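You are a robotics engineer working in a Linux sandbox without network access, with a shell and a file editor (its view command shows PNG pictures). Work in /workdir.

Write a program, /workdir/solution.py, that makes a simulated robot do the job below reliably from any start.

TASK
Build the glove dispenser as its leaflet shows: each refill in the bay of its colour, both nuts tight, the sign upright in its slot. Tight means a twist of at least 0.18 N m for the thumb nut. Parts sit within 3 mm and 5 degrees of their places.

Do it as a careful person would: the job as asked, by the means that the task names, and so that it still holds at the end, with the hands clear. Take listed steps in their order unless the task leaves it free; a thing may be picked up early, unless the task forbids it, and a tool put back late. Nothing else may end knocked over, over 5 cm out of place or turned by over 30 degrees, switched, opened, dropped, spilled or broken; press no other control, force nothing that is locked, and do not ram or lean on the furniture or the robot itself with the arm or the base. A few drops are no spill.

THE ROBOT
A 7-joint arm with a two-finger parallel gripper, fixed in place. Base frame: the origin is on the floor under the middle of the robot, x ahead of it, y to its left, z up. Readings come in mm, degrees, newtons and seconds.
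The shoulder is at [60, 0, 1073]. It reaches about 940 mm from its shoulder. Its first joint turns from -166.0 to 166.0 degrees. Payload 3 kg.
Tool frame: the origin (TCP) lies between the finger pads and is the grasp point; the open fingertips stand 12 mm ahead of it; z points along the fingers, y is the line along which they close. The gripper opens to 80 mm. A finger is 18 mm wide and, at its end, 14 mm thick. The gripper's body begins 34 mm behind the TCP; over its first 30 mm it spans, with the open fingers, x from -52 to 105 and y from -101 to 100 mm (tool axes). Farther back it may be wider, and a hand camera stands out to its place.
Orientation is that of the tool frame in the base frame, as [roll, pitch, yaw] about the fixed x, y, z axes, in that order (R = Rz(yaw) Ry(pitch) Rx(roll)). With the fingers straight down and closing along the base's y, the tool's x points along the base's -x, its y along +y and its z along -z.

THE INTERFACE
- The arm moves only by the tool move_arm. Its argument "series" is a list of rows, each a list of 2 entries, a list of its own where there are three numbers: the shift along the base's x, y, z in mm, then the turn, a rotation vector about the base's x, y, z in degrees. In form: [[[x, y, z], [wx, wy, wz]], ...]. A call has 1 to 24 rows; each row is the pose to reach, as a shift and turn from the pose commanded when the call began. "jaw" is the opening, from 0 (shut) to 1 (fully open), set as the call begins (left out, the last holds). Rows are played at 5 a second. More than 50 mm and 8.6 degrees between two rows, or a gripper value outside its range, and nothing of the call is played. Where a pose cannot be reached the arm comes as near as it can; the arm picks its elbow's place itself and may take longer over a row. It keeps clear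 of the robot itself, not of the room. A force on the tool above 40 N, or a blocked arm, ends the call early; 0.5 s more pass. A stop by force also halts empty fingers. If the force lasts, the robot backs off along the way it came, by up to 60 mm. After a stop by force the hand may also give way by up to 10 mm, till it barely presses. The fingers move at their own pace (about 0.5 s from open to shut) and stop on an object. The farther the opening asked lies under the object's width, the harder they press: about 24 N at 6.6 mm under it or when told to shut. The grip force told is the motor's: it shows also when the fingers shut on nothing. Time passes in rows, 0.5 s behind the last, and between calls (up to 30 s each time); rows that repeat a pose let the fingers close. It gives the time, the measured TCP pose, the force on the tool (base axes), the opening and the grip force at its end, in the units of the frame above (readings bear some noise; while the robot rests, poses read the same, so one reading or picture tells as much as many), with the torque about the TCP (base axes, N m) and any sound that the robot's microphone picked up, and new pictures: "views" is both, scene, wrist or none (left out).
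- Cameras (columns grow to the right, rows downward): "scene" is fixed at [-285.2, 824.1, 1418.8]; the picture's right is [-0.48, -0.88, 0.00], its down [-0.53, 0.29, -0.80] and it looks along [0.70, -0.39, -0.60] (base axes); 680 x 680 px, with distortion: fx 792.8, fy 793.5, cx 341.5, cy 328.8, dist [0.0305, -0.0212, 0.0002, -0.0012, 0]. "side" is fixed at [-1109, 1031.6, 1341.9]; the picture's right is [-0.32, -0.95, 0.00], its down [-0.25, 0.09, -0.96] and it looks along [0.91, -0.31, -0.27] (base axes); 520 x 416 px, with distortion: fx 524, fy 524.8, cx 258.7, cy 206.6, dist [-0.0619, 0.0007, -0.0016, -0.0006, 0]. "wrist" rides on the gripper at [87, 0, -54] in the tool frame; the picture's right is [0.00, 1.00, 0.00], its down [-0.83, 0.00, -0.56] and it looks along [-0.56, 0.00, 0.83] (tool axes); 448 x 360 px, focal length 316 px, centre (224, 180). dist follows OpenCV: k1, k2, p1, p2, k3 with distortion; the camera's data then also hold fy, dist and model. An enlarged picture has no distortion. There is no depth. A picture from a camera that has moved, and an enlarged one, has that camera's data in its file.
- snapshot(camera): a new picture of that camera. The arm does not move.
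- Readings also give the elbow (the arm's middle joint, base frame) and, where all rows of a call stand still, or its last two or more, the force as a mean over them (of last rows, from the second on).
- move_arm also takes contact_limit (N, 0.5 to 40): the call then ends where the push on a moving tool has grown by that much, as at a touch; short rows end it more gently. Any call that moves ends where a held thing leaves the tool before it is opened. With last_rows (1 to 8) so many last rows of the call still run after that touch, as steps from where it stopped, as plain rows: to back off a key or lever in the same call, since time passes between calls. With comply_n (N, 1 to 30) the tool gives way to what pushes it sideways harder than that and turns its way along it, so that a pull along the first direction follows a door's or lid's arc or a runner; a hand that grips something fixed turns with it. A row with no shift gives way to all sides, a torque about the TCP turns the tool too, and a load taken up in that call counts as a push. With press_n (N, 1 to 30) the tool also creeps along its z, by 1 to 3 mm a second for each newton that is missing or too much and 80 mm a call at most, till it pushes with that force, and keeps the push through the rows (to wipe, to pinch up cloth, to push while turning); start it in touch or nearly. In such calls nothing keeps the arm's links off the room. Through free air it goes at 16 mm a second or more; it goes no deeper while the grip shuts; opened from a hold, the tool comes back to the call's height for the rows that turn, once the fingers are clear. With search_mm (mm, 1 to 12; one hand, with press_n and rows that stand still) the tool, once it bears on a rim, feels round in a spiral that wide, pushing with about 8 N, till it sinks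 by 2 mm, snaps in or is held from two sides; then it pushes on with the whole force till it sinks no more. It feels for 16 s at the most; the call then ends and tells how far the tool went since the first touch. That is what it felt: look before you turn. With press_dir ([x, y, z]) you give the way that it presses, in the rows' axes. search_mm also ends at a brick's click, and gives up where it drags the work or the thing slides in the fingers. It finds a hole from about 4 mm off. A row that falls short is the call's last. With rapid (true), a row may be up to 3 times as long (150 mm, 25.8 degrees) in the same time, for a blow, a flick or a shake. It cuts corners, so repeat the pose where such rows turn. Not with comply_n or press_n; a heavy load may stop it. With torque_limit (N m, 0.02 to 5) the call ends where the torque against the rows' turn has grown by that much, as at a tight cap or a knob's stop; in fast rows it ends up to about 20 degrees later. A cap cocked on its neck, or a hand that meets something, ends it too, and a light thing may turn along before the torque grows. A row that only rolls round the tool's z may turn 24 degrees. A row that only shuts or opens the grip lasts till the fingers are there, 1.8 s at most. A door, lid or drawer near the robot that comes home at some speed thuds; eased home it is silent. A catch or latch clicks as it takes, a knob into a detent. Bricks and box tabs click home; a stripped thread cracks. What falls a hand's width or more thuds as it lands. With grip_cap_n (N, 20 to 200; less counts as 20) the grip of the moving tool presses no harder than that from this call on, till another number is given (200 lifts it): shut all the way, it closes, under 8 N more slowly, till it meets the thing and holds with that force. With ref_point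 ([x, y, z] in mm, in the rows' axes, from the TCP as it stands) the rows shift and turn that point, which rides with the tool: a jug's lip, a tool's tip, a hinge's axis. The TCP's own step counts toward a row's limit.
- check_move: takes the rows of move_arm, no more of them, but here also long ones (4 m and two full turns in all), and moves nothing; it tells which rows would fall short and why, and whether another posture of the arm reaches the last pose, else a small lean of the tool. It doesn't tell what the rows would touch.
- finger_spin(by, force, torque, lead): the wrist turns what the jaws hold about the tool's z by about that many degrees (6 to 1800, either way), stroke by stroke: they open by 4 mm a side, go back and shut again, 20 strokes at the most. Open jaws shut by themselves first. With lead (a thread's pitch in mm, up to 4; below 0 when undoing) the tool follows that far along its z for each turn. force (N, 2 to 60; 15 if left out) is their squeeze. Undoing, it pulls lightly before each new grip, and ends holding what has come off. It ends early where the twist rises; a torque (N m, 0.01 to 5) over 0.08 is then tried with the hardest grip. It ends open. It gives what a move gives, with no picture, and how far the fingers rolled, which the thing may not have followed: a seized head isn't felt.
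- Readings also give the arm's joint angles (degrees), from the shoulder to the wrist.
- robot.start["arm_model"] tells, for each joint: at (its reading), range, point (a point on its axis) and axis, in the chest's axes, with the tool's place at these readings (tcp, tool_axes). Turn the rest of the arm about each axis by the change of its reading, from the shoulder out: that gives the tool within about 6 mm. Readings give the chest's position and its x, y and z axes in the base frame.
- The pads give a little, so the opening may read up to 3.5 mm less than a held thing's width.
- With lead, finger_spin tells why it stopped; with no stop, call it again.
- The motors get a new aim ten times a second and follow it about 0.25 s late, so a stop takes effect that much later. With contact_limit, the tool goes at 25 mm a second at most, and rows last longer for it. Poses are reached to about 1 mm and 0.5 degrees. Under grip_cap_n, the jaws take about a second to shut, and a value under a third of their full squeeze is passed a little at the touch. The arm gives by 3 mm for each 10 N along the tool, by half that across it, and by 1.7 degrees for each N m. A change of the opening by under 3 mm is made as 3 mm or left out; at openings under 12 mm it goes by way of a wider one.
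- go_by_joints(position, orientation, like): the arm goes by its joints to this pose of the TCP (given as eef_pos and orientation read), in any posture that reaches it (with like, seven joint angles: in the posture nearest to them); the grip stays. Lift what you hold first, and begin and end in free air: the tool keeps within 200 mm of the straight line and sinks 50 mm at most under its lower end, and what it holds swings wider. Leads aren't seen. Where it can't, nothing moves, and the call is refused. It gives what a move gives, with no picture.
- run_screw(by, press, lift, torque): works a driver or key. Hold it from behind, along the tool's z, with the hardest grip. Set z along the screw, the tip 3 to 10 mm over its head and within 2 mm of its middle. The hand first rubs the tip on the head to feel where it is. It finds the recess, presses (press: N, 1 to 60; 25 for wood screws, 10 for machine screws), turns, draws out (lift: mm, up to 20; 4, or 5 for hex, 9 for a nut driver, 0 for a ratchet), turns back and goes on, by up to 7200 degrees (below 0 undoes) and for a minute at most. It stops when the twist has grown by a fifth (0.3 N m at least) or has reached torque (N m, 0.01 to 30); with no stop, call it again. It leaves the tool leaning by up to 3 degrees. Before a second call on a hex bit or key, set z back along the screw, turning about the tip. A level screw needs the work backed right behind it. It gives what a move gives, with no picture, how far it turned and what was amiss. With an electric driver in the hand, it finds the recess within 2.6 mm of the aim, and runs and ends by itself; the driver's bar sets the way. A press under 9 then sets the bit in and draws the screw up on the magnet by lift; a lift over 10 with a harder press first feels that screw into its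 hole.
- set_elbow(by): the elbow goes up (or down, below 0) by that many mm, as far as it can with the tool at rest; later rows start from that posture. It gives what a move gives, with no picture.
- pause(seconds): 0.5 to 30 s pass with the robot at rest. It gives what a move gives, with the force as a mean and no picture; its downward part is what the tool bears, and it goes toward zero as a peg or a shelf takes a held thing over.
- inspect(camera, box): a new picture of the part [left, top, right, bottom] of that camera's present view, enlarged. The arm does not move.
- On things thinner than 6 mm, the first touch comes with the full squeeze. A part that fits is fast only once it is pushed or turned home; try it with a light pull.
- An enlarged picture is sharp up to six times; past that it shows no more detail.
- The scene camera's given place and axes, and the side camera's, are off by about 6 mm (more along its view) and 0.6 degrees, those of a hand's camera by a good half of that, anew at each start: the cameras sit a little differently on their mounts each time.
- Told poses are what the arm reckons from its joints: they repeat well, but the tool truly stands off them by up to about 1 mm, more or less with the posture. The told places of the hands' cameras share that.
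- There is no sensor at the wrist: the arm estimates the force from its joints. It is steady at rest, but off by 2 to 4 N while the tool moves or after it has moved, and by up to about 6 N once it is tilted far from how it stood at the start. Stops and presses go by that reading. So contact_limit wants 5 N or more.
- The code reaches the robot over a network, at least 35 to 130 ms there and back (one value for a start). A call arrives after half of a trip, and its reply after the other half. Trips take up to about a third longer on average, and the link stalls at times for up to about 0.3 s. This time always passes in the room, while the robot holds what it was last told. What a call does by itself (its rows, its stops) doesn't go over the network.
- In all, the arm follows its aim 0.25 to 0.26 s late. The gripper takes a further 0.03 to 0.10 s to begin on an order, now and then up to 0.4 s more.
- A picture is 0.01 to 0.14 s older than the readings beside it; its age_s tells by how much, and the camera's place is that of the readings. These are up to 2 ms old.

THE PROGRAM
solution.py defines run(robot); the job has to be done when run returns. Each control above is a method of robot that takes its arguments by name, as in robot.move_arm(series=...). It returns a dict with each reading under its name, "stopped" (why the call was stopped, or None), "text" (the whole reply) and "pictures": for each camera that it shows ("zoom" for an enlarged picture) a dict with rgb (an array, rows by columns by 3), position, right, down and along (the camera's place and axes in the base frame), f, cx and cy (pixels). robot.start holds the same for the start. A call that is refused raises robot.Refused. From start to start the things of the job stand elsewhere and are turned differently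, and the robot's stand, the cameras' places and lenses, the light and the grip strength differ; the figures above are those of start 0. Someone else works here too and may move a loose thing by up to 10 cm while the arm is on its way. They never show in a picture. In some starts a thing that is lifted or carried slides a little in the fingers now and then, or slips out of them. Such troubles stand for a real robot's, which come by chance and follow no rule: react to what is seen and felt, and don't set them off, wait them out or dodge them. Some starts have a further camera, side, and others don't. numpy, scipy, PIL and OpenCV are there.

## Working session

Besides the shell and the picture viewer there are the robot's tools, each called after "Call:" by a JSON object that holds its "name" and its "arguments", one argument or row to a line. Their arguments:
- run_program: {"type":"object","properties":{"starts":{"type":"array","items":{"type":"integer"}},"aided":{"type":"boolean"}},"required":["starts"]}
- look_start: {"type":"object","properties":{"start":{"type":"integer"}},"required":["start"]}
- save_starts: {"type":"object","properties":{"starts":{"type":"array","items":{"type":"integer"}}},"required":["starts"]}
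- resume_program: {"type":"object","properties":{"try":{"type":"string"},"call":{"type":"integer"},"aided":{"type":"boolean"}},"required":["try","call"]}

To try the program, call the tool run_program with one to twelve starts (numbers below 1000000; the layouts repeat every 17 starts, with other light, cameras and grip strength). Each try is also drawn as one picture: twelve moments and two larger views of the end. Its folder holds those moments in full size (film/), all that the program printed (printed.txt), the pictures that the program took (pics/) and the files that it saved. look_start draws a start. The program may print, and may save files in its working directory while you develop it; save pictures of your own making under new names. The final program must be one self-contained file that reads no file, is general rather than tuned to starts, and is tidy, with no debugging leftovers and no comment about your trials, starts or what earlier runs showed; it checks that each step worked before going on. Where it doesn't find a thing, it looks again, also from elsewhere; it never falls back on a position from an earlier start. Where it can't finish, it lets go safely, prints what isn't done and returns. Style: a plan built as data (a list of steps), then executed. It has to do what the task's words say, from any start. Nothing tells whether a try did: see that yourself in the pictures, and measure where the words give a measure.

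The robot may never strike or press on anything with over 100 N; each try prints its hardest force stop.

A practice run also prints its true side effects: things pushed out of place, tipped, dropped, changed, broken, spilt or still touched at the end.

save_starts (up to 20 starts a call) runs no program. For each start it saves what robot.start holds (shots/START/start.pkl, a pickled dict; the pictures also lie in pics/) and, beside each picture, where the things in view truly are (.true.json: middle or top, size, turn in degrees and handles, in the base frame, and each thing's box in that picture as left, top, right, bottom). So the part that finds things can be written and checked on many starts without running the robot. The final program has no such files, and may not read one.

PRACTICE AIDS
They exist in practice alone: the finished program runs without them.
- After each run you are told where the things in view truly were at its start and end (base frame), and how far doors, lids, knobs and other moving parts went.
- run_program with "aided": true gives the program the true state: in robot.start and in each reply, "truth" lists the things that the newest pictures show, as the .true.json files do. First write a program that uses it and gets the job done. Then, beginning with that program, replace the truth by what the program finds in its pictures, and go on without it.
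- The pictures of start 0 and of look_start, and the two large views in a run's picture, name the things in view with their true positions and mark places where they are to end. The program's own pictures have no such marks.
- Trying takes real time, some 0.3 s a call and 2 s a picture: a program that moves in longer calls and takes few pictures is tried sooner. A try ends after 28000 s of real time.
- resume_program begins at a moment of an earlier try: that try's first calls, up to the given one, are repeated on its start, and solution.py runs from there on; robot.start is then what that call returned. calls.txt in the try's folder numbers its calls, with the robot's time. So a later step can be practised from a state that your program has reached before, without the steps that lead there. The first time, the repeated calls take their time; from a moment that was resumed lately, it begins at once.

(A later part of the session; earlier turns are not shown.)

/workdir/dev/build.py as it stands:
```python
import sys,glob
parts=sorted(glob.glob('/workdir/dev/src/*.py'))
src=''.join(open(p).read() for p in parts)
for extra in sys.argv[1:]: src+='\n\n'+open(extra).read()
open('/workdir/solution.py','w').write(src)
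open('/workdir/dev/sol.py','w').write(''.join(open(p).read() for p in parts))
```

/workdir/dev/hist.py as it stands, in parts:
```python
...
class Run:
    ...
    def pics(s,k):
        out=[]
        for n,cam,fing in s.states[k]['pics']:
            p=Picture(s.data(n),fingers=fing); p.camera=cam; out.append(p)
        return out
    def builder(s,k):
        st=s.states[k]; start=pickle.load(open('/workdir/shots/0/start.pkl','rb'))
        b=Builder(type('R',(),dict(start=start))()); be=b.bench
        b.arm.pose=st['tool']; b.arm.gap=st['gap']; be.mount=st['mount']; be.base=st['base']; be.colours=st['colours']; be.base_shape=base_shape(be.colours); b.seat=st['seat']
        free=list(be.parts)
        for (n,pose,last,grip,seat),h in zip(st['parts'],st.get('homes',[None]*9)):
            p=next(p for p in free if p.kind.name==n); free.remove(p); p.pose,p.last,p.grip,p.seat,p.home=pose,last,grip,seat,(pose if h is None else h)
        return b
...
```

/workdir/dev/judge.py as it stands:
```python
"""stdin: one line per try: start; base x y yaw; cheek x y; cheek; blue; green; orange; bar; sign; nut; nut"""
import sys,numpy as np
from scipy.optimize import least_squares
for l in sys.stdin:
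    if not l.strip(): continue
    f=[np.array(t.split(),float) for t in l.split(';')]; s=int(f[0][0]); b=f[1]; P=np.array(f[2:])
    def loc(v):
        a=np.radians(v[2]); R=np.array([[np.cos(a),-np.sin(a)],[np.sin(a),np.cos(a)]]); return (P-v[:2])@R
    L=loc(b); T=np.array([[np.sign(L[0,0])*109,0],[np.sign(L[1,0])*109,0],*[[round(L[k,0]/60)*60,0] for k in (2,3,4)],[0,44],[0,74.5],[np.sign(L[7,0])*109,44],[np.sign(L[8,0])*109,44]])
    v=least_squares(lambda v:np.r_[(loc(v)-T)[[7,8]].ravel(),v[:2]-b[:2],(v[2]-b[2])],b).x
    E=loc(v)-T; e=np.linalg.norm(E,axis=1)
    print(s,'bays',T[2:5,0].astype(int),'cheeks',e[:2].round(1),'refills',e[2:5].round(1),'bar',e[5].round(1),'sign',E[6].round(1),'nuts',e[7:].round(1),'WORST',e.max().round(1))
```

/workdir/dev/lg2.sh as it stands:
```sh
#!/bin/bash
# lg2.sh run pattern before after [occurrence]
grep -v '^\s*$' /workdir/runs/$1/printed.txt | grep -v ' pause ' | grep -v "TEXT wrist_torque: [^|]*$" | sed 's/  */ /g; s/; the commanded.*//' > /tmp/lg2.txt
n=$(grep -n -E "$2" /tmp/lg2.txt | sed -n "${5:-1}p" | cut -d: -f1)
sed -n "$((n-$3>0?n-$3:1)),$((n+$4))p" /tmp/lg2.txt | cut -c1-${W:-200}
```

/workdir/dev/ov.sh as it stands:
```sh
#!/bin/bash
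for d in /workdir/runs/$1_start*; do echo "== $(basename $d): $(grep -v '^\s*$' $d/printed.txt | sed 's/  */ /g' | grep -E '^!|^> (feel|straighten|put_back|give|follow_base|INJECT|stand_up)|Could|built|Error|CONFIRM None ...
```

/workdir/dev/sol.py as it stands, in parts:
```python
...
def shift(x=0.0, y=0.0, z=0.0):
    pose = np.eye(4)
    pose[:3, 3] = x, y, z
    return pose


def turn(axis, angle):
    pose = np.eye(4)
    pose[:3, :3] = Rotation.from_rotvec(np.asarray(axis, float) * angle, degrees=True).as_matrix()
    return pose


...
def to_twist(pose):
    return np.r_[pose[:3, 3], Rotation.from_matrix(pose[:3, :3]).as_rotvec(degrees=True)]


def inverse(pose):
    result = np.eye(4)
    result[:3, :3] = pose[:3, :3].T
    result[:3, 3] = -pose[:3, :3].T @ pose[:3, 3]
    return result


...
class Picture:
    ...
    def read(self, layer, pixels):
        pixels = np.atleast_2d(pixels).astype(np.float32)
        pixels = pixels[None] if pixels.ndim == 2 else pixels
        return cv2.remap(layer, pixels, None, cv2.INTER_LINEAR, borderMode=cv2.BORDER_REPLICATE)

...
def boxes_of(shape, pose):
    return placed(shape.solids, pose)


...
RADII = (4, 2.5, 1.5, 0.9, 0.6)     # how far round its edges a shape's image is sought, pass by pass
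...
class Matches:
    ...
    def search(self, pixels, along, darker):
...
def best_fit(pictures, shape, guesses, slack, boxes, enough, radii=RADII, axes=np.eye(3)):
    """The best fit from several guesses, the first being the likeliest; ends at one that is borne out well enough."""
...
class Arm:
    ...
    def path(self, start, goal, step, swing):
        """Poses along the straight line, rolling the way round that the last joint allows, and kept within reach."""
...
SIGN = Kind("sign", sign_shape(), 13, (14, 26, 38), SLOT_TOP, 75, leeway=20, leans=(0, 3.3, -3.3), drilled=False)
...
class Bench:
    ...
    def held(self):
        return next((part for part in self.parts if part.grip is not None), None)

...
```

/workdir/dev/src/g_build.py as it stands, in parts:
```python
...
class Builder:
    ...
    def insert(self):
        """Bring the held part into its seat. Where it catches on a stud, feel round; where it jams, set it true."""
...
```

```bash
cd /workdir && python dev/judge.py <<'EOF'
115;437 467 -48;364 549;509 386;396 512;436 468;477 422;470 497;492 517;543 416;397 578
116;421 529 -39;338 598;506 460;375 568;422 530;467 492;450 563;468 587;533 494;365 632
117;498 463 24;398 418;598 506;443 438;498 462;554 487;480 503;468 531;580 547;380 459
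118;553 374 -47;626 294;480 456;513 420;553 375;594 331;586 405;608 425;659 324;512 485
119;435 478 -48;362 560;508 397;395 523;435 478;475 434;468 507;490 529;541 426;395 589
120;267 627 46;344 705;191 549;226 584;268 627;309 670;236 659;214 680;312 736;159 580
121;423 445 -46;348 524;498 365;382 488;423 445;464 402;455 475;477 496;530 396;380 554
122;434 537 65;388 439;479 636;409 483;434 537;459 592;394 556;366 570;440 655;348 457
123;469 519 -138;389 446;551 593;514 560;470 519;426 479;499 488;520 464;418 414;580 560
124;495 512 -125;558 601;434 422;530 561;496 512;460 463;531 487;556 469;469 397;593 576
125;468 512 -49;397 595;541 430;429 558;469 512;508 467;502 541;525 561;573 459;430 623
126;521 490 40;438 420;605 561;477 452;522 491;568 529;493 524;473 547;576 594;410 453
EOF
dev/ov.sh 046; grep -n "force on the tool\b.*40\|above 40\|stopped in row" runs/046_start115/printed.txt | grep -v "as much as was asked\|TEXT\|torque" | cut -c1-300
```

```text
115 bays [-60   0  60] cheeks [0.7 1.3] refills [1.  1.4 0.9] bar 0.2 sign [-0.2 -0.6] nuts [0.2 0.2] WORST 1.4
116 bays [-60   0  60] cheeks [1.2 0.7] refills [1.  1.4 1.2] bar 1.0 sign [-0.5  0.1] nuts [0.3 0.3] WORST 1.4
117 bays [-60   0  60] cheeks [0.8 0.9] refills [0.6 0.8 1.3] bar 0.1 sign [ 0.2 -0.1] nuts [0.2 0.4] WORST 1.3
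118 bays [-60   0  60] cheeks [0.7 1.3] refills [1.3 0.5 0.8] bar 0.9 sign [-0.1  0.1] nuts [0.2 0.4] WORST 1.3
119 bays [-60   0  60] cheeks [0.8 0.1] refills [0.3 0.2 0.6] bar 0.5 sign [-1.3  0.3] nuts [0.4 0.4] WORST 1.3
120 bays [-60   0  60] cheeks [0.8 0.4] refills [1.1 1.1 0.1] bar 1.2 sign [0.7 0.3] nuts [0.3 0.3] WORST 1.2
121 bays [-60   0  60] cheeks [0.2 0.8] refills [0.4 0.2 0.8] bar 0.1 sign [ 0.  -0.1] nuts [0.1 0.2] WORST 0.8
122 bays [-60   0  60] cheeks [0.5 0.9] refills [0.4 0.3 0.4] bar 0.2 sign [1.  0.9] nuts [0.3 0.1] WORST 1.3
123 bays [-60   0  60] cheeks [0.7 0.9] refills [0.4 0.8 1.2] bar 1.2 sign [-0.5  0.6] nuts [0.3 0.3] WORST 1.2
124 bays [-60   0  60] cheeks [1.  1.3] refills [0.9 1.1 0.9] bar 0.4 sign [0.3 0.1] nuts [0.2 0.3] WORST 1.3
125 bays [-60   0  60] cheeks [0.9 1.2] refills [0.7 0.8 0.4] bar 0.6 sign [0.4 0.5] nuts [0.2 0.3] WORST 1.2
126 bays [-60   0  60] cheeks [0.5 0.8] refills [1.7 1.3 1. ] bar 0.5 sign [0.  0.2] nuts [0.  0.3] WORST 1.7
== 046_start115: > straighten|STOP#247|! surround: the orange refill is not where it was|> feel_round|The dispenser is built.|
== 046_start116: The dispenser is built.|
== 046_start117: The dispenser is built.|
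== 046_start118: ! take: stopped in row 5: the held thing left the tool|The dispenser is built.|
== 046_start119: ! surround: the thumb nut is not where it was|! fit: the sign does not sit in its place|The dispenser is built.|
== 046_start120: > feel_round|The dispenser is built.|
== 046_start121: The dispenser is built.|
== 046_start122: The dispenser is built.|
== 046_start123: The dispenser is built.|
== 046_start124: > feel_round|The dispenser is built.|
== 046_start125: ! surround: the thumb nut is not where it was|The dispenser is built.|
== 046_start126: ! line_up: stopped in row 3: the held thing left the tool|> straighten|! take: stopped in row 5: the held thing left the tool|! surround: the thumb nut is not where it was|The dispenser is built.|
326:  #247 t310 move_a 2 [[0.0, 0.0, 0.0], [0.0, 0.0, 0.0]] {'jaw': 0.55} -> [442.0, 469.7, 799.4] F[-0.8, 0.3, 0.5] g48.9/0.0 q[13, 41, 37, 116, -49, 32, 44] stopped in row 1: the force on the tool passed its limit at 40 N (the readings are from after the stop); the commanded pose is now the measur
564:  #424 t540 move_a 5 [[0.0, 0.0, 0.0], [0.0, 0.0, 0.0]] {'press_n': 10, 'search_mm': 3, 'press_dir': [0, 0, -1]} -> [397.6, 577.5, 837.2] F[-4.4, -1.4, 2.2] g24.6/26.9 q[13, 59, 58, 95, -58, 60, -130] stopped in row 5: it sank and bears again, or is held from two sides; the commanded pose is now
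```

```bash
cd /workdir && sed -n 312,334p runs/046_start115/printed.txt | sed 's/  */ /g' | cut -c1-260; echo ------; W=210 dev/lg2.sh 046_start119 "! fit: Trouble the sign" 62 60 | grep -v "pause\|TEXT\|refit_base"
```

```text
 #237 t299 move_a 2 [[-0.0, -0.0, -5.3], [0.0, 0.0, 0.0]] -> [442.8, 469.9, 815.4] F[-1.0, 0.5, 0.0] g39.7/26.7 q[12, 39, 39, 116, -48, 34, 43] 
 #238 t300 move_a 2 [[0.0, 0.0, 0.0], [0.1, 0.0, 0.3]] -> [442.7, 470.0, 815.4] F[-0.7, 0.8, 0.3] g39.7/26.6 q[12, 40, 39, 116, -48, 34, 42] 
 #239 t301 move_a 5 [[-0.0, -0.0, -9.0], [0.0, 0.0, 0.0]] {'contact_limit': 10} -> [442.1, 470.2, 806.3] F[-0.4, 0.1, -0.7] g39.7/26.8 q[13, 40, 38, 116, -49, 33, 43] 
 OFF [0.5 0.08 5.96 0.03 0.09 0.18]
 OFF [0.5 0.08 5.96 0.03 0.09 0.18]
 #240 t303 move_a 6 [[-0.0, -0.0, -9.0], [0.0, 0.0, 0.0]] {'contact_limit': 10} -> [442.4, 470.4, 800.2] F[-2.2, -2.2, 6.7] g39.7/27.0 q[13, 41, 37, 115, -50, 32, 44] 
 #241 t304 pause {'seconds': 0.5} -> [442.5, 470.5, 800.2] F[-0.1, -1.1, 6.5] g39.7/27.3 q[13, 41, 37, 115, -50, 32, 44] 
 #242 t305 pause {'seconds': 0.5} -> [442.5, 470.6, 800.1] F[-0.5, -0.4, 8.0] g39.7/27.0 q[13, 41, 37, 115, -50, 32, 44] 
 #243 t306 pause {'seconds': 0.5} -> [442.5, 470.6, 800.1] F[-2.2, -2.3, 6.9] g39.7/27.1 q[13, 41, 37, 115, -50, 32, 44] 
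 FIT40 see_load x1 sup 0.99 col 1.00 seen 0.70 moved [-0.14 -0.57 -0.04 -0.07 0.03 0.17] at [443.58 469.14 767.4 ] yaw 130.92 pics [244]
 OFF [ 0.51 -1.28 -0.28 -0.45 -0.08 0.28]
> let_go
 #245 t308 move_a 2 [[0.0, 0.0, 1.2], [0.0, 0.0, 0.0]] -> [442.7, 470.5, 800.2] F[-0.8, 0.1, 2.8] g39.7/26.7 q[13, 41, 37, 115, -50, 32, 43] 
 #246 t309 move_a 2 [[0.0, 0.0, 0.0], [0.0, 0.0, 0.0]] {'jaw': 0.48} -> [442.1, 470.2, 800.1] F[0.8, 1.5, 2.3] g39.7/16.9 q[13, 41, 37, 116, -50, 32, 44] 
 #247 t310 move_a 2 [[0.0, 0.0, 0.0], [0.0, 0.0, 0.0]] {'jaw': 0.55} -> [442.0, 469.7, 799.4] F[-0.8, 0.3, 0.5] g48.9/0.0 q[13, 41, 37, 116, -49, 32, 44] stopped in row 1: the force on the tool passed its limit at 40 N (the readings are from after the stop); t
 TEXT mean force: [-0.88, -1.69, 7.85] | wrist_torque: [-0.14, -0.18, -0.1] | stops so far: 1, the hardest at 40 N | stopped in row 1: the force on the tool passed its limit at 40 N (the readings are from after the stop); the commanded pose is now the measured
 #248 t311 move_a 2 [[0.0, 0.0, 0.0], [0.0, 0.0, 0.0]] {'jaw': 0.55} -> [441.9, 469.9, 799.4] F[-0.6, 0.6, 0.9] g44.0/0.1 q[13, 41, 37, 116, -49, 32, 44] 
 #249 t312 move_a 5 [[0.0, 0.0, 40.0], [0.0, 0.0, 0.0]] -> [442.2, 469.8, 839.5] F[-0.2, 0.2, 0.0] g44.0/0.0 q[10, 36, 41, 117, -45, 35, 40] 
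> check_seat green refill
 #250 t314 move_a 3 [[0.0, 0.0, 53.7], [0.0, 0.0, 0.0]] -> [441.8, 470.1, 893.3] F[-0.5, 0.2, 0.8] g44.0/0.1 q[6, 30, 46, 118, -38, 39, 36] 
 #251 t315 move_a 3 [[-20.5, -19.2, 61.0], [-9.3, 11.7, -0.1]] {'jaw': 1.0} -> [421.7, 451.5, 954.1] F[-1.0, 0.9, 0.7] g79.9/0.1 q[0, 28, 55, 112, -24, 62, 26] 
 #252 t316 pause {'seconds': 0.5} -> [421.2, 450.7, 954.2] F[-0.4, 1.0, 0.2] g79.9/0.0 q[0, 28, 56, 112, -24, 62, 26] 
 #253 t317 pause {'seconds': 0.5} -> [421.2, 450.7, 954.2] F[-0.4, 0.9, 0.2] g79.9/0.0 q[0, 28, 56, 112, -24, 62, 26] 
------
 #662 t975 move_a 2 [[0.0, 0.0, 0.0], [-0.1, -0.2, 0.1]] -> [720.8, 307.2, 879.6] F[-1.3, -1.4, 1.5] g21.4/0.1 q[8, 46, 22, 81, -19, 56, -2] 
 #663 t976 move_a 2 [[0.0, 0.0, 0.0], [-0.1, 0.2, -0.2]] -> [720.6, 307.3, 879.4] F[-1.2, -1.5, 1.2] g21.4/0.0 q[9, 47, 22, 80, -19, 57, -1] 
 #664 t976 move_a 2 [[0.0, 0.0, 0.0], [0.0, 0.0, -0.2]] -> [720.7, 307.3, 879.5] F[-1.3, -1.2, 1.4] g21.4/0.0 q[9, 47, 22, 80, -19, 56, -2] 
 #665 t978 move_a 2 [[-0.1, -0.3, -0.0], [0.0, 0.0, 0.0]] -> [720.7, 307.3, 879.5] F[-1.2, -1.5, 1.3] g21.4/0.1 q[9, 47, 22, 80, -19, 56, -2] 
 #666 t978 move_a 2 [[-0.1, -0.3, -0.0], [0.0, 0.0, 0.0]] -> [720.7, 306.0, 879.7] F[-1.1, -1.0, 1.1] g21.4/0.1 q[9, 46, 22, 81, -19, 56, -2] 
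 #667 t979 move_a 2 [[-0.1, 0.4, -0.0], [0.0, 0.0, 0.0]] -> [720.7, 306.1, 879.5] F[-1.0, -0.8, 1.1] g21.4/0.1 q[9, 46, 22, 81, -19, 56, -2] 
 #668 t980 move_a 2 [[-0.1, 0.4, -0.0], [0.0, 0.0, 0.0]] -> [720.7, 307.2, 879.6] F[-1.1, -1.5, 1.4] g21.4/0.1 q[9, 47, 22, 80, -19, 56, -2] 
 #669 t981 move_a 2 [[-0.1, -0.3, -0.0], [0.0, 0.0, 0.0]] -> [720.7, 307.2, 879.7] F[-1.3, -1.3, 1.6] g21.4/0.2 q[9, 47, 22, 80, -19, 56, -2] 
 #670 t982 move_a 2 [[-0.1, -0.3, -0.0], [0.0, 0.0, 0.0]] -> [719.6, 306.4, 879.7] F[-0.9, -1.0, 1.1] g21.4/0.1 q[9, 46, 22, 81, -19, 56, -1] 
 #671 t983 move_a 2 [[0.3, 0.6, 0.0], [0.0, 0.0, 0.0]] -> [720.7, 307.1, 879.3] F[-0.9, -1.4, 1.1] g21.4/0.1 q[9, 47, 22, 80, -19, 56, -2] 
 #672 t985 move_a 7 [[-0.0, -0.0, -32.9], [0.0, 0.0, 0.0]] {'contact_limit': 7} -> [720.6, 306.8, 846.5] F[-0.6, -2.0, 4.1] g21.4/0.0 q[10, 50, 21, 80, -20, 54, -1] 
> take sign
 #673 t986 move_a 2 [[0.0, 0.0, 0.0], [0.0, 0.0, 0.0]] {'jaw': 0.0} -> [720.6, 307.1, 846.8] F[-0.3, -2.3, 3.8] g4.1/22.8 q[9, 50, 21, 80, -20, 54, -1] 
 #674 t988 move_a 5 [[0.0, 0.0, 25.0], [0.0, 0.0, 0.0]] -> [720.4, 307.2, 871.7] F[-0.9, -1.4, 0.5] g3.4/22.8 q[8, 48, 23, 80, -20, 57, -1] 
> line_up
 #675 t990 move_a 6 [[0.0, 0.0, 135.8], [0.0, 0.0, 0.0]] -> [719.8, 307.3, 1008.1] F[-1.4, -1.8, 0.0] g3.4/22.8 q[7, 39, 25, 75, -16, 70, -3] 
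 #676 t993 move_a 14 [[-199.0, 228.5, -0.9], [-0.3, 0.1, 95.5]] -> [521.2, 536.0, 1006.5] F[-0.4, -0.6, 1.6] g3.4/22.9 q[17, 40, 45, 82, -29, 70, -67] 
 FIT99 see_load x8 sup 0.80 col 0.67 seen 0.65 moved [-1.33 0.42 -1.17 5.08 0.14 0.07] at [513.7 546.53 950.2 ] yaw -138.02 pics [679, 680]
> gauge
 #681 t999 move_a 9 [[-21.9, -23.8, -109.8], [3.5, 3.5, -0.1]] -> [499.3, 512.0, 896.8] F[-0.5, -1.5, 1.7] g3.4/23.0 q[12, 43, 44, 97, -30, 53, -66] 
 #682 t1000 move_a 2 [[-0.0, -0.0, -5.3], [0.0, 0.0, 0.0]] -> [499.3, 512.4, 893.0] F[-1.8, -1.4, 5.5] g3.4/22.8 q[12, 43, 43, 97, -30, 53, -66] 
 #683 t1001 move_a 24 [[-0.0, -0.0, -30.0], [0.0, 0.0, 0.0]] {'contact_limit': 6} -> [498.9, 512.5, 892.4] F[-0.7, -1.2, 1.6] g3.4/23.4 q[12, 43, 43, 97, -30, 53, -66] stopped in row 5: the force on the tool ch
 OFF [ 3.88 -0.52 38.76 0.4 0.28 0.04]
 #684 t1002 move_a 4 [[0.0, 0.0, 12.0], [0.0, 0.0, 0.0]] -> [499.3, 512.0, 904.2] F[-1.3, -2.2, 1.0] g3.4/22.9 q[12, 42, 44, 97, -29, 54, -67] 
 #685 t1003 move_a 2 [[24.0, 18.5, 0.9], [0.0, -0.0, -0.1]] -> [523.5, 530.4, 905.2] F[-1.7, -2.3, 1.7] g3.4/23.1 q[15, 46, 42, 88, -29, 58, -68] 
 FIT101 see_load x6 sup 0.83 col 0.74 seen 0.74 moved [-0.34 12.58 -2.03 2.63 0.19 0.1 ] at [519.54 536.7 824.87] yaw -138.42 pics [687, 688]
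 FIT103 refine_base x1 sup 0.95 col 0.50 seen 0.10 moved [ 0.54 0.12 -0.11 -0. 0. -0. ] at [436.98 478.36 731.72] yaw -48.06 pics [688]
> insert
> tip_in
 #689 t1006 move_a 3 [[-21.2, -14.9, 0.1], [4.1, 3.8, 0.4]] -> [502.3, 515.6, 906.2] F[-0.4, -0.5, 1.4] g3.4/23.5 q[9, 44, 46, 96, -25, 53, -70] 
 #690 t1007 move_a 2 [[-0.0, -0.0, -5.8], [0.0, 0.0, 0.0]] -> [502.3, 515.9, 899.5] F[-1.1, 0.2, 2.9] g3.4/23.0 q[9, 44, 46, 96, -26, 52, -70] 
 #691 t1008 move_a 2 [[-0.1, -0.3, 0.0], [0.0, 0.0, 0.0]] -> [502.4, 515.8, 899.8] F[-1.0, 0.2, 2.9] g3.4/23.5 q[9, 44, 46, 96, -26, 52, -70] 
 #692 t1009 move_a 2 [[-0.2, -0.2, 0.0], [0.0, 0.0, 0.0]] -> [501.9, 514.4, 899.4] F[-1.5, 0.3, 2.2] g3.4/22.9 q[9, 44, 46, 96, -26, 52, -70] 
 #693 t1010 move_a 2 [[0.1, 0.6, 0.0], [0.0, 0.0, 0.0]] -> [502.3, 515.6, 899.4] F[-1.5, -0.4, 2.4] g3.4/23.0 q[9, 44, 46, 96, -26, 52, -70] 
 #694 t1016 move_a 24 [[0.0, -0.0, -6.0], [0.0, 0.0, 0.0]] {'contact_limit': 12.0} -> [501.9, 516.1, 896.8] F[-1.0, -0.3, 9.1] g3.4/22.8 q[10, 44, 46, 96, -26, 52, -70] 
 #695 t1020 move_a 17 [[-3.5, 3.9, -12.1], [-2.2, -2.0, -0.0]] {'contact_limit': 12.0} -> [498.9, 519.2, 881.7] F[-1.0, -1.9, 2.1] g3.4/22.7 q[12, 45, 43, 96, -28, 52, -68] 
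 OFF [ 0.11 -0.17 2.47 -0.23 -0.18 0.08]
 OFF [ 0.11 -0.17 2.47 -0.23 -0.18 0.08]
 #696 t1021 move_a 4 [[-0.0, -0.0, -5.5], [0.0, 0.0, 0.0]] {'contact_limit': 10} -> [499.0, 519.7, 878.7] F[-1.2, -1.8, 6.5] g3.4/23.0 q[12, 46, 43, 96, -28, 52, -68] 
 FIT104 see_load x1 sup 0.85 col 0.62 seen 0.63 moved [ 0.09 -1.13 0.15 -0.38 -0.09 0.05] at [492.14 530.17 798.85] yaw -137.87 pics [700]
 OFF [-1.18 -1.51 -0.39 -0.51 0.02 0.19]
> let_go
 #701 t1025 move_a 2 [[0.0, 0.0, 1.5], [0.0, 0.0, 0.0]] -> [498.8, 519.6, 878.7] F[-1.2, -1.1, 5.1] g3.4/22.8 q[12, 45, 43, 96, -28, 51, -68] 
 #702 t1026 move_a 2 [[0.0, 0.0, 0.0], [0.0, 0.0, 0.0]] {'jaw': 0.09} -> [498.5, 519.4, 877.0] F[-1.3, -1.2, 3.5] g6.8/0.0 q[12, 45, 43, 96, -28, 51, -68] 
 #704 t1029 move_a 2 [[0.0, 0.0, 0.0], [0.0, 0.0, 0.0]] {'jaw': 0.3} -> [498.5, 519.5, 877.1] F[-1.3, -1.5, 3.4] g23.8/0.1 q[12, 45, 43, 96, -28, 51, -68] 
 #705 t1031 move_a 5 [[0.0, 0.0, 40.0], [0.0, 0.0, 0.0]] -> [498.4, 519.4, 917.3] F[-1.3, -0.9, 1.3] g23.8/0.0 q[11, 42, 45, 95, -26, 55, -69] 
> check_seat sign
 #706 t1032 move_a 4 [[13.3, -11.5, 99.6], [-11.3, -10.5, 0.0]] {'jaw': 1.0} -> [511.5, 507.7, 1017.2] F[-0.9, -1.5, 1.3] g79.9/0.0 q[17, 33, 42, 88, -31, 71, -65] 
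 #710 t1037 move_a 11 [[-31.9, -4.9, -0.1], [-0.0, -0.1, -70.0]] {'jaw': 1.0} -> [479.8, 503.4, 1017.3] F[-0.5, -1.2, 0.5] g79.9/0.2 q[23, 31, 35, 88, -19, 76, -1] 
 FIT107 pose_at_seat x9 sup 0.98 col 1.00 seen 0.94 moved [-0.47 -7.68 8. -6.88 0.21 0.02] at [487.24 534.59 807.31] yaw -138.04 pics [709, 712]
 SEAT sign [-0.47 -7.68 8. -6.88 0.21 0.02]
 #713 t1042 move_a 8 [[-14.9, 16.7, -0.4], [0.3, -0.1, -46.2]] {'jaw': 1.0} -> [465.8, 519.8, 1016.6] F[0.2, -2.0, 2.0] g79.9/0.1 q[27, 29, 29, 89, -9, 72, 42] 
 #716 t1046 move_a 11 [[24.9, -19.4, 0.4], [-0.0, -0.1, 70.0]] {'jaw': 1.0} -> [490.0, 500.4, 1017.4] F[-1.7, -1.0, 1.5] g79.9/0.1 q[22, 31, 36, 88, -22, 75, -23] 
 FIT110 pose_at_seat x9 sup 0.98 col 0.91 seen 0.97 moved [-0.36 -7.67 8.23 -6.93 0.17 0.07] at [486.91 534.57 807.58] yaw -138.01 pics [715, 718]
 SEAT sign [-0.36 -7.67 8.23 -6.93 0.17 0.07]
! fit: Trouble the sign does not sit in its place
> recover
 #720 t1049 move_a 1 [[0.0, 0.0, 5.0], [0.0, 0.0, 0.0]] -> [489.9, 500.6, 1021.7] F[-0.6, -1.4, 1.0] g79.9/0.1 q[22, 31, 36, 88, -22, 75, -23] 
> fit sign
> check_seat sign
 #721 t1050 move_a 2 [[0.4, -0.1, -4.7], [0.0, -0.1, -0.0]] {'jaw': 1.0} -> [490.3, 500.2, 1017.6] F[-0.4, -1.0, 2.6] g79.9/0.0 q[22, 31, 36, 88, -22, 75, -23] 
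 #724 t1054 move_a 11 [[-25.8, 20.2, -0.7], [-0.0, -0.1, -70.0]] {'jaw': 1.0} -> [464.4, 520.5, 1016.4] F[-0.8, -1.6, 2.2] g79.9/0.0 q[27, 29, 29, 89, -9, 72, 42] 
 FIT113 pose_at_seat x8 sup 0.98 col 1.00 seen 0.97 moved [ 0.28 7.65 8.32 6.92 -0.17 0.09] at [487.34 534.04 806.88] yaw 41.90 pics [723, 726]
 SEAT sign [ 0.28 7.65 8.32 6.92 -0.17 0.09]
 #727 t1057 move_a 2 [[0.7, -0.6, -0.3], [0.1, 0.2, -0.1]] {'jaw': 1.0} -> [465.4, 520.3, 1016.5] F[-1.5, -1.1, 1.6] g79.9/0.0 q[27, 29, 29, 89, -9, 72, 42] 
 #730 t1061 move_a 11 [[25.5, -20.2, -0.3], [-0.1, 0.2, 70.0]] {'jaw': 1.0} -> [490.9, 499.5, 1016.3] F[-2.2, 0.3, 1.9] g79.9/0.1 q[22, 31, 36, 88, -23, 75, -23] 
 FIT116 pose_at_seat x8 sup 0.99 col 0.88 seen 0.97 moved [ 0.27 7.71 8.32 6.95 -0.19 0.08] at [487.05 534.72 807.62] yaw 41.97 pics [729, 732]
 SEAT sign [ 0.27 7.71 8.32 6.95 -0.19 0.08]
> survey
 PARTS [('sign', [487.0, 534.7, 807.6])]
 GRASP sign cost 0.27 gap 22.0 grip [ 0. 14. 54.5] pitch 7 posture [128.61 -84.39] [125.54 -82.21]
> surround sign
 GRASP sign cost 0.27 gap 22.0 grip [ 0. 14. 54.5] pitch 7 posture [128.61 -84.39] [125.54 -82.21]
 #733 t1065 move_a 8 [[9.6, 20.1, -96.2], [14.5, 5.0, 46.1]] {'jaw': 1.0} -> [500.3, 519.9, 920.2] F[-1.9, -1.1, 1.2] g79.9/0.1 q[11, 42, 46, 95, -27, 56, -68] 
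 FIT117 see_loose x9 sup 0.81 col 1.00 seen 0.66 moved [-0.24 0.32 -0. 0. 0.06 0. ] at [486.66 534.8 807.66] yaw 41.98 pics [735]
 GRASP sign cost 0.17 gap 22.0 grip [ 0. 14. 54.5] pitch 7 posture [128.74 -84.37] [125.54 -82.21]
 #736 t1069 move_a 2 [[-0.2, -0.2, -27.0], [0.3, -0.1, 0.0]] {'jaw': 0.28, 'contact_limit': 12} -> [500.4, 519.2, 892.8] F[-1.5, -0.3, 2.3] g21.8/0.1 q[12, 44, 44, 96, -28, 52, -68] 
 FIT118 see_loose x1 sup 0.86 col 1.00 seen 0.78 moved [-0.21 -0.01 -0.01 0.1 0.18 0.15] at [486.51 534.65 807.65] yaw 42.15 pics [738]
 #739 t1071 move_a 2 [[0.0, 0.0, 0.0], [-0.1, 0.0, 0.2]] -> [500.3, 519.3, 892.8] F[-1.4, -0.2, 2.2] g21.8/0.1 q[12, 44, 44, 96, -28, 52, -68] 
 #740 t1073 move_a 7 [[-0.0, -0.0, -32.7], [0.0, 0.0, 0.0]] {'contact_limit': 7} -> [500.0, 519.6, 860.2] F[-1.1, -0.8, 3.3] g21.8/0.0 q[13, 47, 42, 96, -30, 50, -67] 
> take sign
 #741 t1074 move_a 2 [[0.0, 0.0, 0.0], [0.0, 0.0, 0.0]] {'jaw': 0.0} -> [499.9, 519.4, 860.2] F[-1.8, -1.7, 3.3] g4.1/22.5 q[13, 47, 42, 96, -30, 50, -67] 
 #742 t1076 move_a 5 [[0.0, 0.0, 25.0], [0.0, 0.0, 0.0]] -> [500.3, 520.0, 885.9] F[-1.0, -1.2, 0.0] g4.1/23.1 q[12, 45, 43, 96, -29, 52, -68] 
> line_up
 #743 t1077 move_a 6 [[0.0, 0.0, 127.5], [0.0, 0.0, 0.0]] -> [500.3, 520.0, 1012.6] F[-1.9, -0.5, 0.4] g4.1/23.6 q[9, 35, 49, 91, -22, 64, -71] 
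 #744 t1078 move_a 2 [[19.9, 16.8, 0.8], [-5.4, -4.6, -0.5]] -> [519.5, 535.9, 1013.3] F[-1.3, -1.3, 1.9] g4.1/22.7 q[17, 39, 44, 82, -28, 71, -67] 
 #745 t1079 move_a 2 [[0.7, 0.9, -6.4], [0.1, 0.2, 0.3]] -> [520.6, 537.4, 1007.3] F[-1.2, -0.3, 1.9] g4.1/22.9 q[17, 40, 44, 81, -28, 70, -68] 
 FIT119 see_load x1 sup 0.99 col 0.89 seen 0.68 moved [-1.08 0.5 -0. 0.11 -0.09 0.06] at [512.27 547.73 952.49] yaw -137.94 pics [747, 748]
> gauge
 #749 t1083 move_a 9 [[-24.1, -22.1, -110.2], [0.2, -0.3, -0.1]] -> [496.2, 515.8, 896.6] F[-0.9, -0.7, 1.7] g4.1/23.1 q[15, 42, 42, 96, -33, 56, -63] 
 #750 t1084 move_a 2 [[-0.0, -0.0, -4.7], [0.0, 0.0, 0.0]] -> [496.9, 515.6, 891.9] F[-1.1, -0.9, 1.1] g4.1/22.9 q[15, 42, 42, 96, -34, 55, -63] 
 #751 t1089 move_a 24 [[-0.0, -0.0, -30.0], [0.0, 0.0, 0.0]] {'contact_limit': 6} -> [497.0, 514.9, 869.9] F[-2.3, -0.2, 3.8] g4.1/22.7 q[16, 44, 40, 96, -35, 53, -62] stopped in row 21: the force on the tool c
 OFF [ 3.88 0.26 15.99 -0.15 -0.06 0.13]
 #752 t1090 move_a 4 [[0.0, 0.0, 12.0], [0.0, 0.0, 0.0]] -> [496.9, 515.2, 882.0] F[-2.0, -0.1, -1.2] g4.1/22.8 q[15, 43, 41, 96, -34, 54, -63] 
 #753 t1092 move_a 2 [[22.0, 19.9, 1.0], [-0.1, -0.2, -0.1]] -> [518.7, 535.1, 882.6] F[-1.1, -3.2, 0.8] g4.1/23.2 q[19, 48, 40, 88, -34, 57, -64] 
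 FIT121 see_load x1 sup 1.00 col 0.94 seen 0.67 moved [-0.51 -0.63 0. 0.03 0.05 0.03] at [510.95 546.31 826.94] yaw -137.91 pics [755, 756]
 FIT123 refine_base x1 sup 0.89 col 0.50 seen 0.10 moved [-0.02 0.04 -0.14 -0. 0. -0. ] at [436.86 478.69 731.7 ] yaw -48.03 pics [756]
> insert
> tip_in
 #757 t1095 move_a 3 [[-16.0, -20.4, -1.8], [2.3, 2.4, -0.1]] -> [502.8, 514.5, 880.6] F[-0.2, -0.8, 2.1] g4.1/22.9 q[14, 44, 42, 96, -32, 53, -64] 
 #758 t1096 move_a 2 [[-0.0, -0.0, -4.8], [0.0, 0.0, 0.0]] -> [502.7, 514.6, 876.1] F[-0.1, -0.7, 2.9] g4.1/22.9 q[14, 45, 42, 96, -32, 52, -64] 
 #759 t1097 move_a 2 [[0.0, 0.0, 0.0], [0.1, 0.0, 0.2]] -> [502.5, 514.8, 875.7] F[0.0, -0.9, 2.1] g4.1/23.5 q[14, 45, 42, 95, -32, 53, -65] 
 #760 t1098 move_a 2 [[0.0, 0.0, 0.0], [0.1, -0.1, -0.1]] -> [502.5, 514.8, 875.8] F[0.0, -0.9, 1.8] g4.1/23.0 q[14, 45, 42, 95, -32, 53, -65] 
 #761 t1098 move_a 2 [[0.0, 0.0, 0.0], [0.1, -0.1, -0.1]] -> [502.5, 514.7, 875.7] F[-0.8, -0.9, 1.9] g4.1/22.6 q[14, 45, 42, 96, -32, 52, -65] 
 #762 t1099 move_a 2 [[0.0, 0.0, 0.0], [-0.3, -0.0, -0.1]] -> [502.5, 514.9, 875.6] F[-1.0, -0.7, 2.2] g4.1/23.6 q[14, 45, 42, 95, -32, 53, -64] 
 #763 t1100 move_a 2 [[0.0, 0.0, 0.0], [0.1, -0.1, 0.2]] -> [502.4, 515.0, 876.7] F[-1.1, -1.0, 1.8] g4.1/22.8 q[14, 45, 42, 96, -33, 52, -65] 
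 #764 t1101 move_a 2 [[0.0, 0.0, 0.0], [0.1, 0.2, -0.1]] -> [502.5, 514.8, 876.4] F[-1.0, -0.8, 1.6] g4.1/22.8 q[14, 45, 42, 96, -32, 52, -65] 
 #765 t1102 move_a 2 [[0.0, 0.0, 0.0], [-0.1, 0.2, 0.1]] -> [502.5, 514.9, 876.2] F[-0.3, -0.5, 1.4] g4.1/22.8 q[14, 45, 42, 95, -32, 53, -65] 
 #766 t1108 move_a 24 [[0.0, -0.0, -6.0], [0.0, 0.0, 0.0]] {'contact_limit': 12.0} -> [502.6, 514.8, 870.4] F[-1.3, -1.0, 0.6] g4.1/23.2 q[14, 45, 41, 96, -32, 52, -65] 
```

```bash
cd /workdir && python - <<'EOF'
import glob,re
for f in sorted(glob.glob('runs/0[34]*_start*/printed.txt')):
    L=open(f).read().splitlines(); out=[]
    for i,l in enumerate(L):
        if l.startswith('> gauge'):
            pre=next((L[j] for j in range(i,max(0,i-6),-1) if 'see_load' in L[j]),'')
            off=next((L[j] for j in range(i,min(len(L),i+30)) if L[j].startswith(' OFF')),'')
            post=next((L[j] for j in range(i,min(len(L),i+40)) if 'see_load' in L[j]),'')
            g=lambda s:[float(v) for v in re.search(r'\[(.*?)\]',s)[1].split()] if s else None
            if off and pre and post:
                o=g(off); 
                if abs(o[2]-16)>2.5 or abs(g(pre)[3])>2: out.append(f"sink {o[2]-16:.1f} pre y{g(pre)[1]:.1f} tilt{g(pre)[3]:.1f} sup {pre.split()[4]} post y{g(post)[1]:.1f} z{g(post)[2]:.1f} tilt{g(post)[3]:.1f} sup {post.split()[4]}")
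    if out: print(f.split('/')[1],out)
EOF
grep -c "> gauge" runs/0[34]*_start*/printed.txt | awk -F: '$2>0' | wc -l
```

```text
031_start52 ['sink 8.4 pre y10.1 tilt4.5 sup 0.81 post y8.7 z-0.8 tilt7.2 sup 0.88']
037_start84 ['sink 6.6 pre y-3.2 tilt-2.0 sup 0.84 post y2.5 z-0.5 tilt5.1 sup 0.91']
042_start94 ['sink 3.6 pre y-0.3 tilt-0.5 sup 0.99 post y-1.1 z-0.0 tilt0.6 sup 1.00']
045_start109 ['sink 16.2 pre y0.2 tilt7.7 sup 0.73 post y7.4 z-2.1 tilt4.8 sup 0.79', 'sink 16.2 pre y7.4 tilt4.8 sup 0.79 post y6.0 z-1.3 tilt-0.1 sup 0.97']
045_start111 ['sink -2.7 pre y0.1 tilt0.4 sup 0.96 post y0.1 z-0.0 tilt-0.1 sup 0.99']
046_start119 ['sink 22.8 pre y0.4 tilt5.1 sup 0.80 post y12.6 z-2.0 tilt2.6 sup 0.83']
83
```

```bash
cd /workdir && python -c "
import cv2,numpy as np
ims=[cv2.imread(f'runs/046_start119/fit{n:03d}.jpg') for n in (99,101,119)]
cv2.imwrite('v/a.png',np.vstack(ims))"
```

```text
(no output)
```

View /workdir/v/a.png

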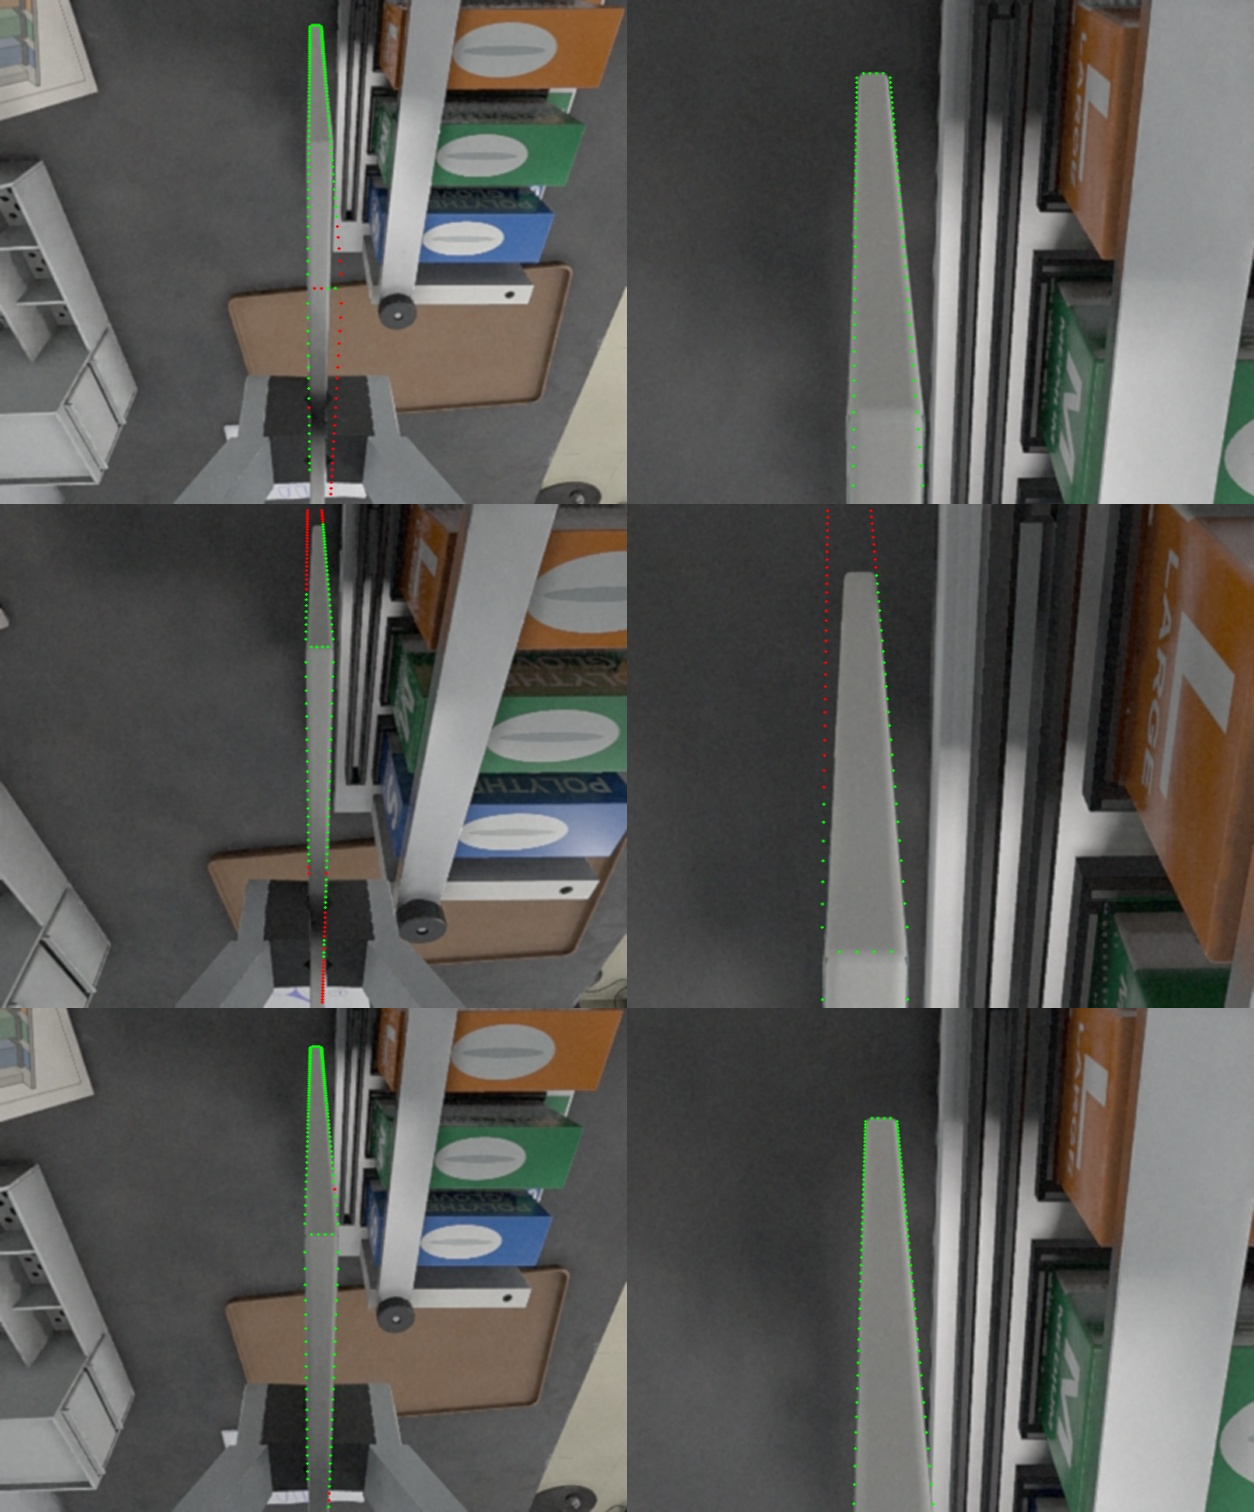

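```bash
cd /workdir && python dev/build.py >/dev/null; cat > /tmp/sg.py <<'EOF'
import sys,time,glob; sys.path.insert(0,'/workdir/dev')
from hist import *
def cases(name):
    r=Run(name)
    ks=[k for k,s in r.states.items() if s['who']=='see_load' and any(p[0]=='sign' and p[3] is not None for p in s['parts'])]
    return r,ks
for name in sys.argv[1:]:
    r,ks=cases(name)
    for k in ks[:2]:
        b=r.builder(k); be=b.bench; part=be.held; tool=b.arm.pose; pics=r.pics(k)
        g0=r.builder(ks[0]).bench.held.grip
        print(name,k,'believed sink',round((part.grip[:3,3]-g0[:3,3])[2],1))
        for z in (0,6,12,18,24):
            slips=sorted(itertools.product((0,7,-7,14,-14),(z,),(0,6,-6,12,-12)),key=lambda s:abs(s[0])+abs(s[2]))
            guesses=[tool@shift(x,0,z)@turn(Y,p)@g0 for x,z,p in slips]
            t=time.time()
            f=best_fit(pics,SIGN.shape,guesses,(4,1.5,0.05,0.35,4,0.25),boxes_of(be.base_shape,be.base),0.97,(*RADII,0.4),tool[:3,:3])
            print('   z',z,'sup %.2f'%f.support,to_twist(inverse(tool)@f.pose@inverse(g0)),'%.1fs'%(time.time()-t))
EOF
python /tmp/sg.py 046_start119 045_start109 037_start84 031_start52 046_start121 046_start123
```

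```text
046_start119 99 believed sink 0.0
   z 0 sup 0.80 [-4.5  -1.21  0.14  0.14  5.08 -0.07] 1.4s
   z 6 sup 0.76 [-7.65 -1.31  5.95  0.08  6.39 -0.05] 1.3s
   z 12 sup 0.76 [ 4.12 -1.5  12.5  -0.01 -1.89 -0.04] 1.2s
   z 18 sup 0.94 [ 2.89 -1.5  19.14 -0.06  0.14 -0.08] 1.2s
   z 24 sup 0.95 [ 1.45 -1.37 23.86 -0.01  0.57 -0.09] 1.2s
046_start119 101 believed sink 24.9
   z 0 sup 0.73 [-9.14 -0.78 -0.27 -0.01  8.11 -0.02] 1.3s
   z 6 sup 0.77 [-13.16  -1.32   7.1   -0.18 -14.41   0.01] 1.4s
   z 12 sup 0.93 [ 4.7  -1.22 13.14 -0.26  0.12 -0.02] 1.5s
   z 18 sup 0.95 [ 2.89 -1.25 19.01 -0.42  0.69 -0.09] 1.5s
   z 24 sup 0.94 [ 1.47 -1.22 23.73 -0.36  1.13 -0.01] 1.4s
045_start109 93 believed sink 0.0
   z 0 sup 0.73 [-6.94 -1.33 -0.2  -0.14  7.54 -0.  ] 1.5s
   z 6 sup 0.76 [ 0.93 -1.21  7.05 -0.13  2.94 -0.01] 1.5s
   z 12 sup 0.75 [-1.35 -1.28 12.35 -0.11  3.81  0.01] 1.4s
   z 18 sup 0.90 [ 3.36 -0.96 19.45  0.01  1.   -0.08] 1.5s
   z 24 sup 0.95 [ 2.   -1.18 23.67 -0.05  1.45 -0.03] 1.5s
045_start109 95 believed sink 1.7
   z 0 sup 0.80 [-3.99 -1.41  0.01 -0.27 11.83 -0.07] 1.5s
   z 6 sup 0.78 [-1.15 -1.43  6.05 -0.34 10.98 -0.06] 1.5s
   z 12 sup 0.84 [ 6.22 -0.92 12.47  0.07  6.52  0.01] 1.5s
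   z 18 sup 0.92 [ 5.05 -1.03 18.25 -0.09  8.37 -0.07] 1.5s
   z 24 sup 0.94 [ 2.7  -1.46 24.2  -0.27  8.91  0.01] 1.4s
037_start84 98 believed sink 0.0
   z 0 sup 0.96 [-11.69  -0.91  -0.41   0.     9.91  -0.04] 1.5s
   z 6 sup 0.86 [-4.73 -0.78  5.76  0.04  3.25 -0.14] 1.4s
   z 12 sup 0.82 [-5.03 -0.78 11.43  0.06  9.03 -0.12] 1.5s
   z 18 sup 0.74 [-2.67 -0.65 17.03 -0.06  6.14 -0.27] 1.5s
   z 24 sup 0.68 [ 1.82 -0.67 23.66  0.01  0.6  -0.28] 1.5s
037_start84 100 believed sink 7.6
   z 0 sup 0.95 [-1.62 -0.97  0.   -0.06 -0.88 -0.06] 1.4s
   z 6 sup 0.94 [-2.85 -0.9   5.72 -0.1   2.4  -0.12] 1.5s
   z 12 sup 0.92 [-2.22 -0.83 12.16 -0.1   7.32 -0.17] 1.5s
   z 18 sup 0.78 [-0.66 -0.78 17.89 -0.16  4.87 -0.23] 1.5s
   z 24 sup 0.71 [-0.14 -0.75 23.74 -0.15 10.72 -0.26] 1.5s
031_start52 93 believed sink 0.0
   z 0 sup 0.83 [ 5.5  -1.69  0.74 -0.42  4.63  0.02] 1.5s
   z 6 sup 0.93 [ 3.12 -1.85  6.05 -0.51  5.64  0.02] 1.5s
   z 12 sup 0.92 [ 0.53 -1.93 11.9  -0.56  6.74 -0.02] 1.5s
   z 18 sup 0.87 [-2.05 -2.02 17.77 -0.66  7.86 -0.01] 1.5s
   z 24 sup 0.84 [-0.44 -2.02 23.97 -0.8  13.11  0.01] 1.5s
031_start52 95 believed sink 10.6
   z 0 sup 0.81 [ 7.64 -1.34 -0.07 -0.34  6.51  0.11] 1.5s
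   z 6 sup 0.88 [ 5.84 -1.31  5.72 -0.38  8.35  0.02] 1.5s
   z 12 sup 0.83 [ 7.01 -1.16 11.97 -0.47 13.19  0.  ] 1.4s
   z 18 sup 0.79 [ 1.99 -1.31 18.   -0.34 12.1  -0.04] 1.4s
   z 24 sup 0.64 [ 0.6  -0.97 23.96 -0.07 14.29 -0.02] 1.4s
046_start121 93 believed sink 0.0
   z 0 sup 0.98 [ 0.39 -1.65 -0.1  -0.14  0.41 -0.01] 0.1s
   z 6 sup 0.85 [ 2.1  -1.36  6.23 -0.   -0.9  -0.13] 1.5s
   z 12 sup 0.76 [ 1.36 -1.22 12.25 -0.02 -0.97 -0.18] 1.5s
   z 18 sup 0.71 [-0.13 -1.56 18.02  0.02 11.51 -0.04] 1.5s
   z 24 sup 0.67 [-11.06  -0.98  24.23   0.01   4.56  -0.12] 1.5s
046_start121 95 believed sink 0.5
   z 0 sup 0.98 [ 0.02 -0.99 -0.16 -0.1   0.64 -0.01] 0.1s
   z 6 sup 0.85 [ 1.69 -0.69  6.16  0.02 -0.65 -0.14] 1.5s
   z 12 sup 0.74 [ 2.64 -0.54 12.41  0.14 -1.57 -0.18] 1.5s
   z 18 sup 0.69 [-0.59 -0.78 18.01  0.11 11.79 -0.08] 1.5s
   z 24 sup 0.67 [-11.66  -0.25  24.17   0.07   4.94  -0.16] 1.5s
046_start123 92 believed sink 0.0
   z 0 sup 0.97 [ 0.01 -1.58  0.03 -0.07 -0.1  -0.03] 1.5s
   z 6 sup 0.91 [-2.45 -1.46  5.82 -0.01  0.76 -0.11] 1.5s
   z 12 sup 0.73 [-1.8  -1.43 12.07  0.06  5.54 -0.13] 1.4s
   z 18 sup 0.66 [-0.32 -1.4  18.27  0.05 -1.06 -0.16] 1.4s
   z 24 sup 0.69 [-10.25  -1.13  24.39   0.06   3.57  -0.16] 1.4s
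046_start123 94 believed sink 0.8
   z 0 sup 0.99 [ 0.04 -1.68  0.01 -0.05 -0.02 -0.05] 0.1s
   z 6 sup 0.86 [-2.41 -1.52  5.8   0.02  0.85 -0.13] 1.4s
   z 12 sup 0.71 [-1.93 -1.52 12.08  0.07  5.45 -0.15] 1.4s
   z 18 sup 0.66 [ 0.31 -1.42 18.32  0.08 -1.28 -0.22] 1.4s
   z 24 sup 0.67 [ 0.28 -1.39 24.42  0.09 -1.63 -0.25] 1.4s
```

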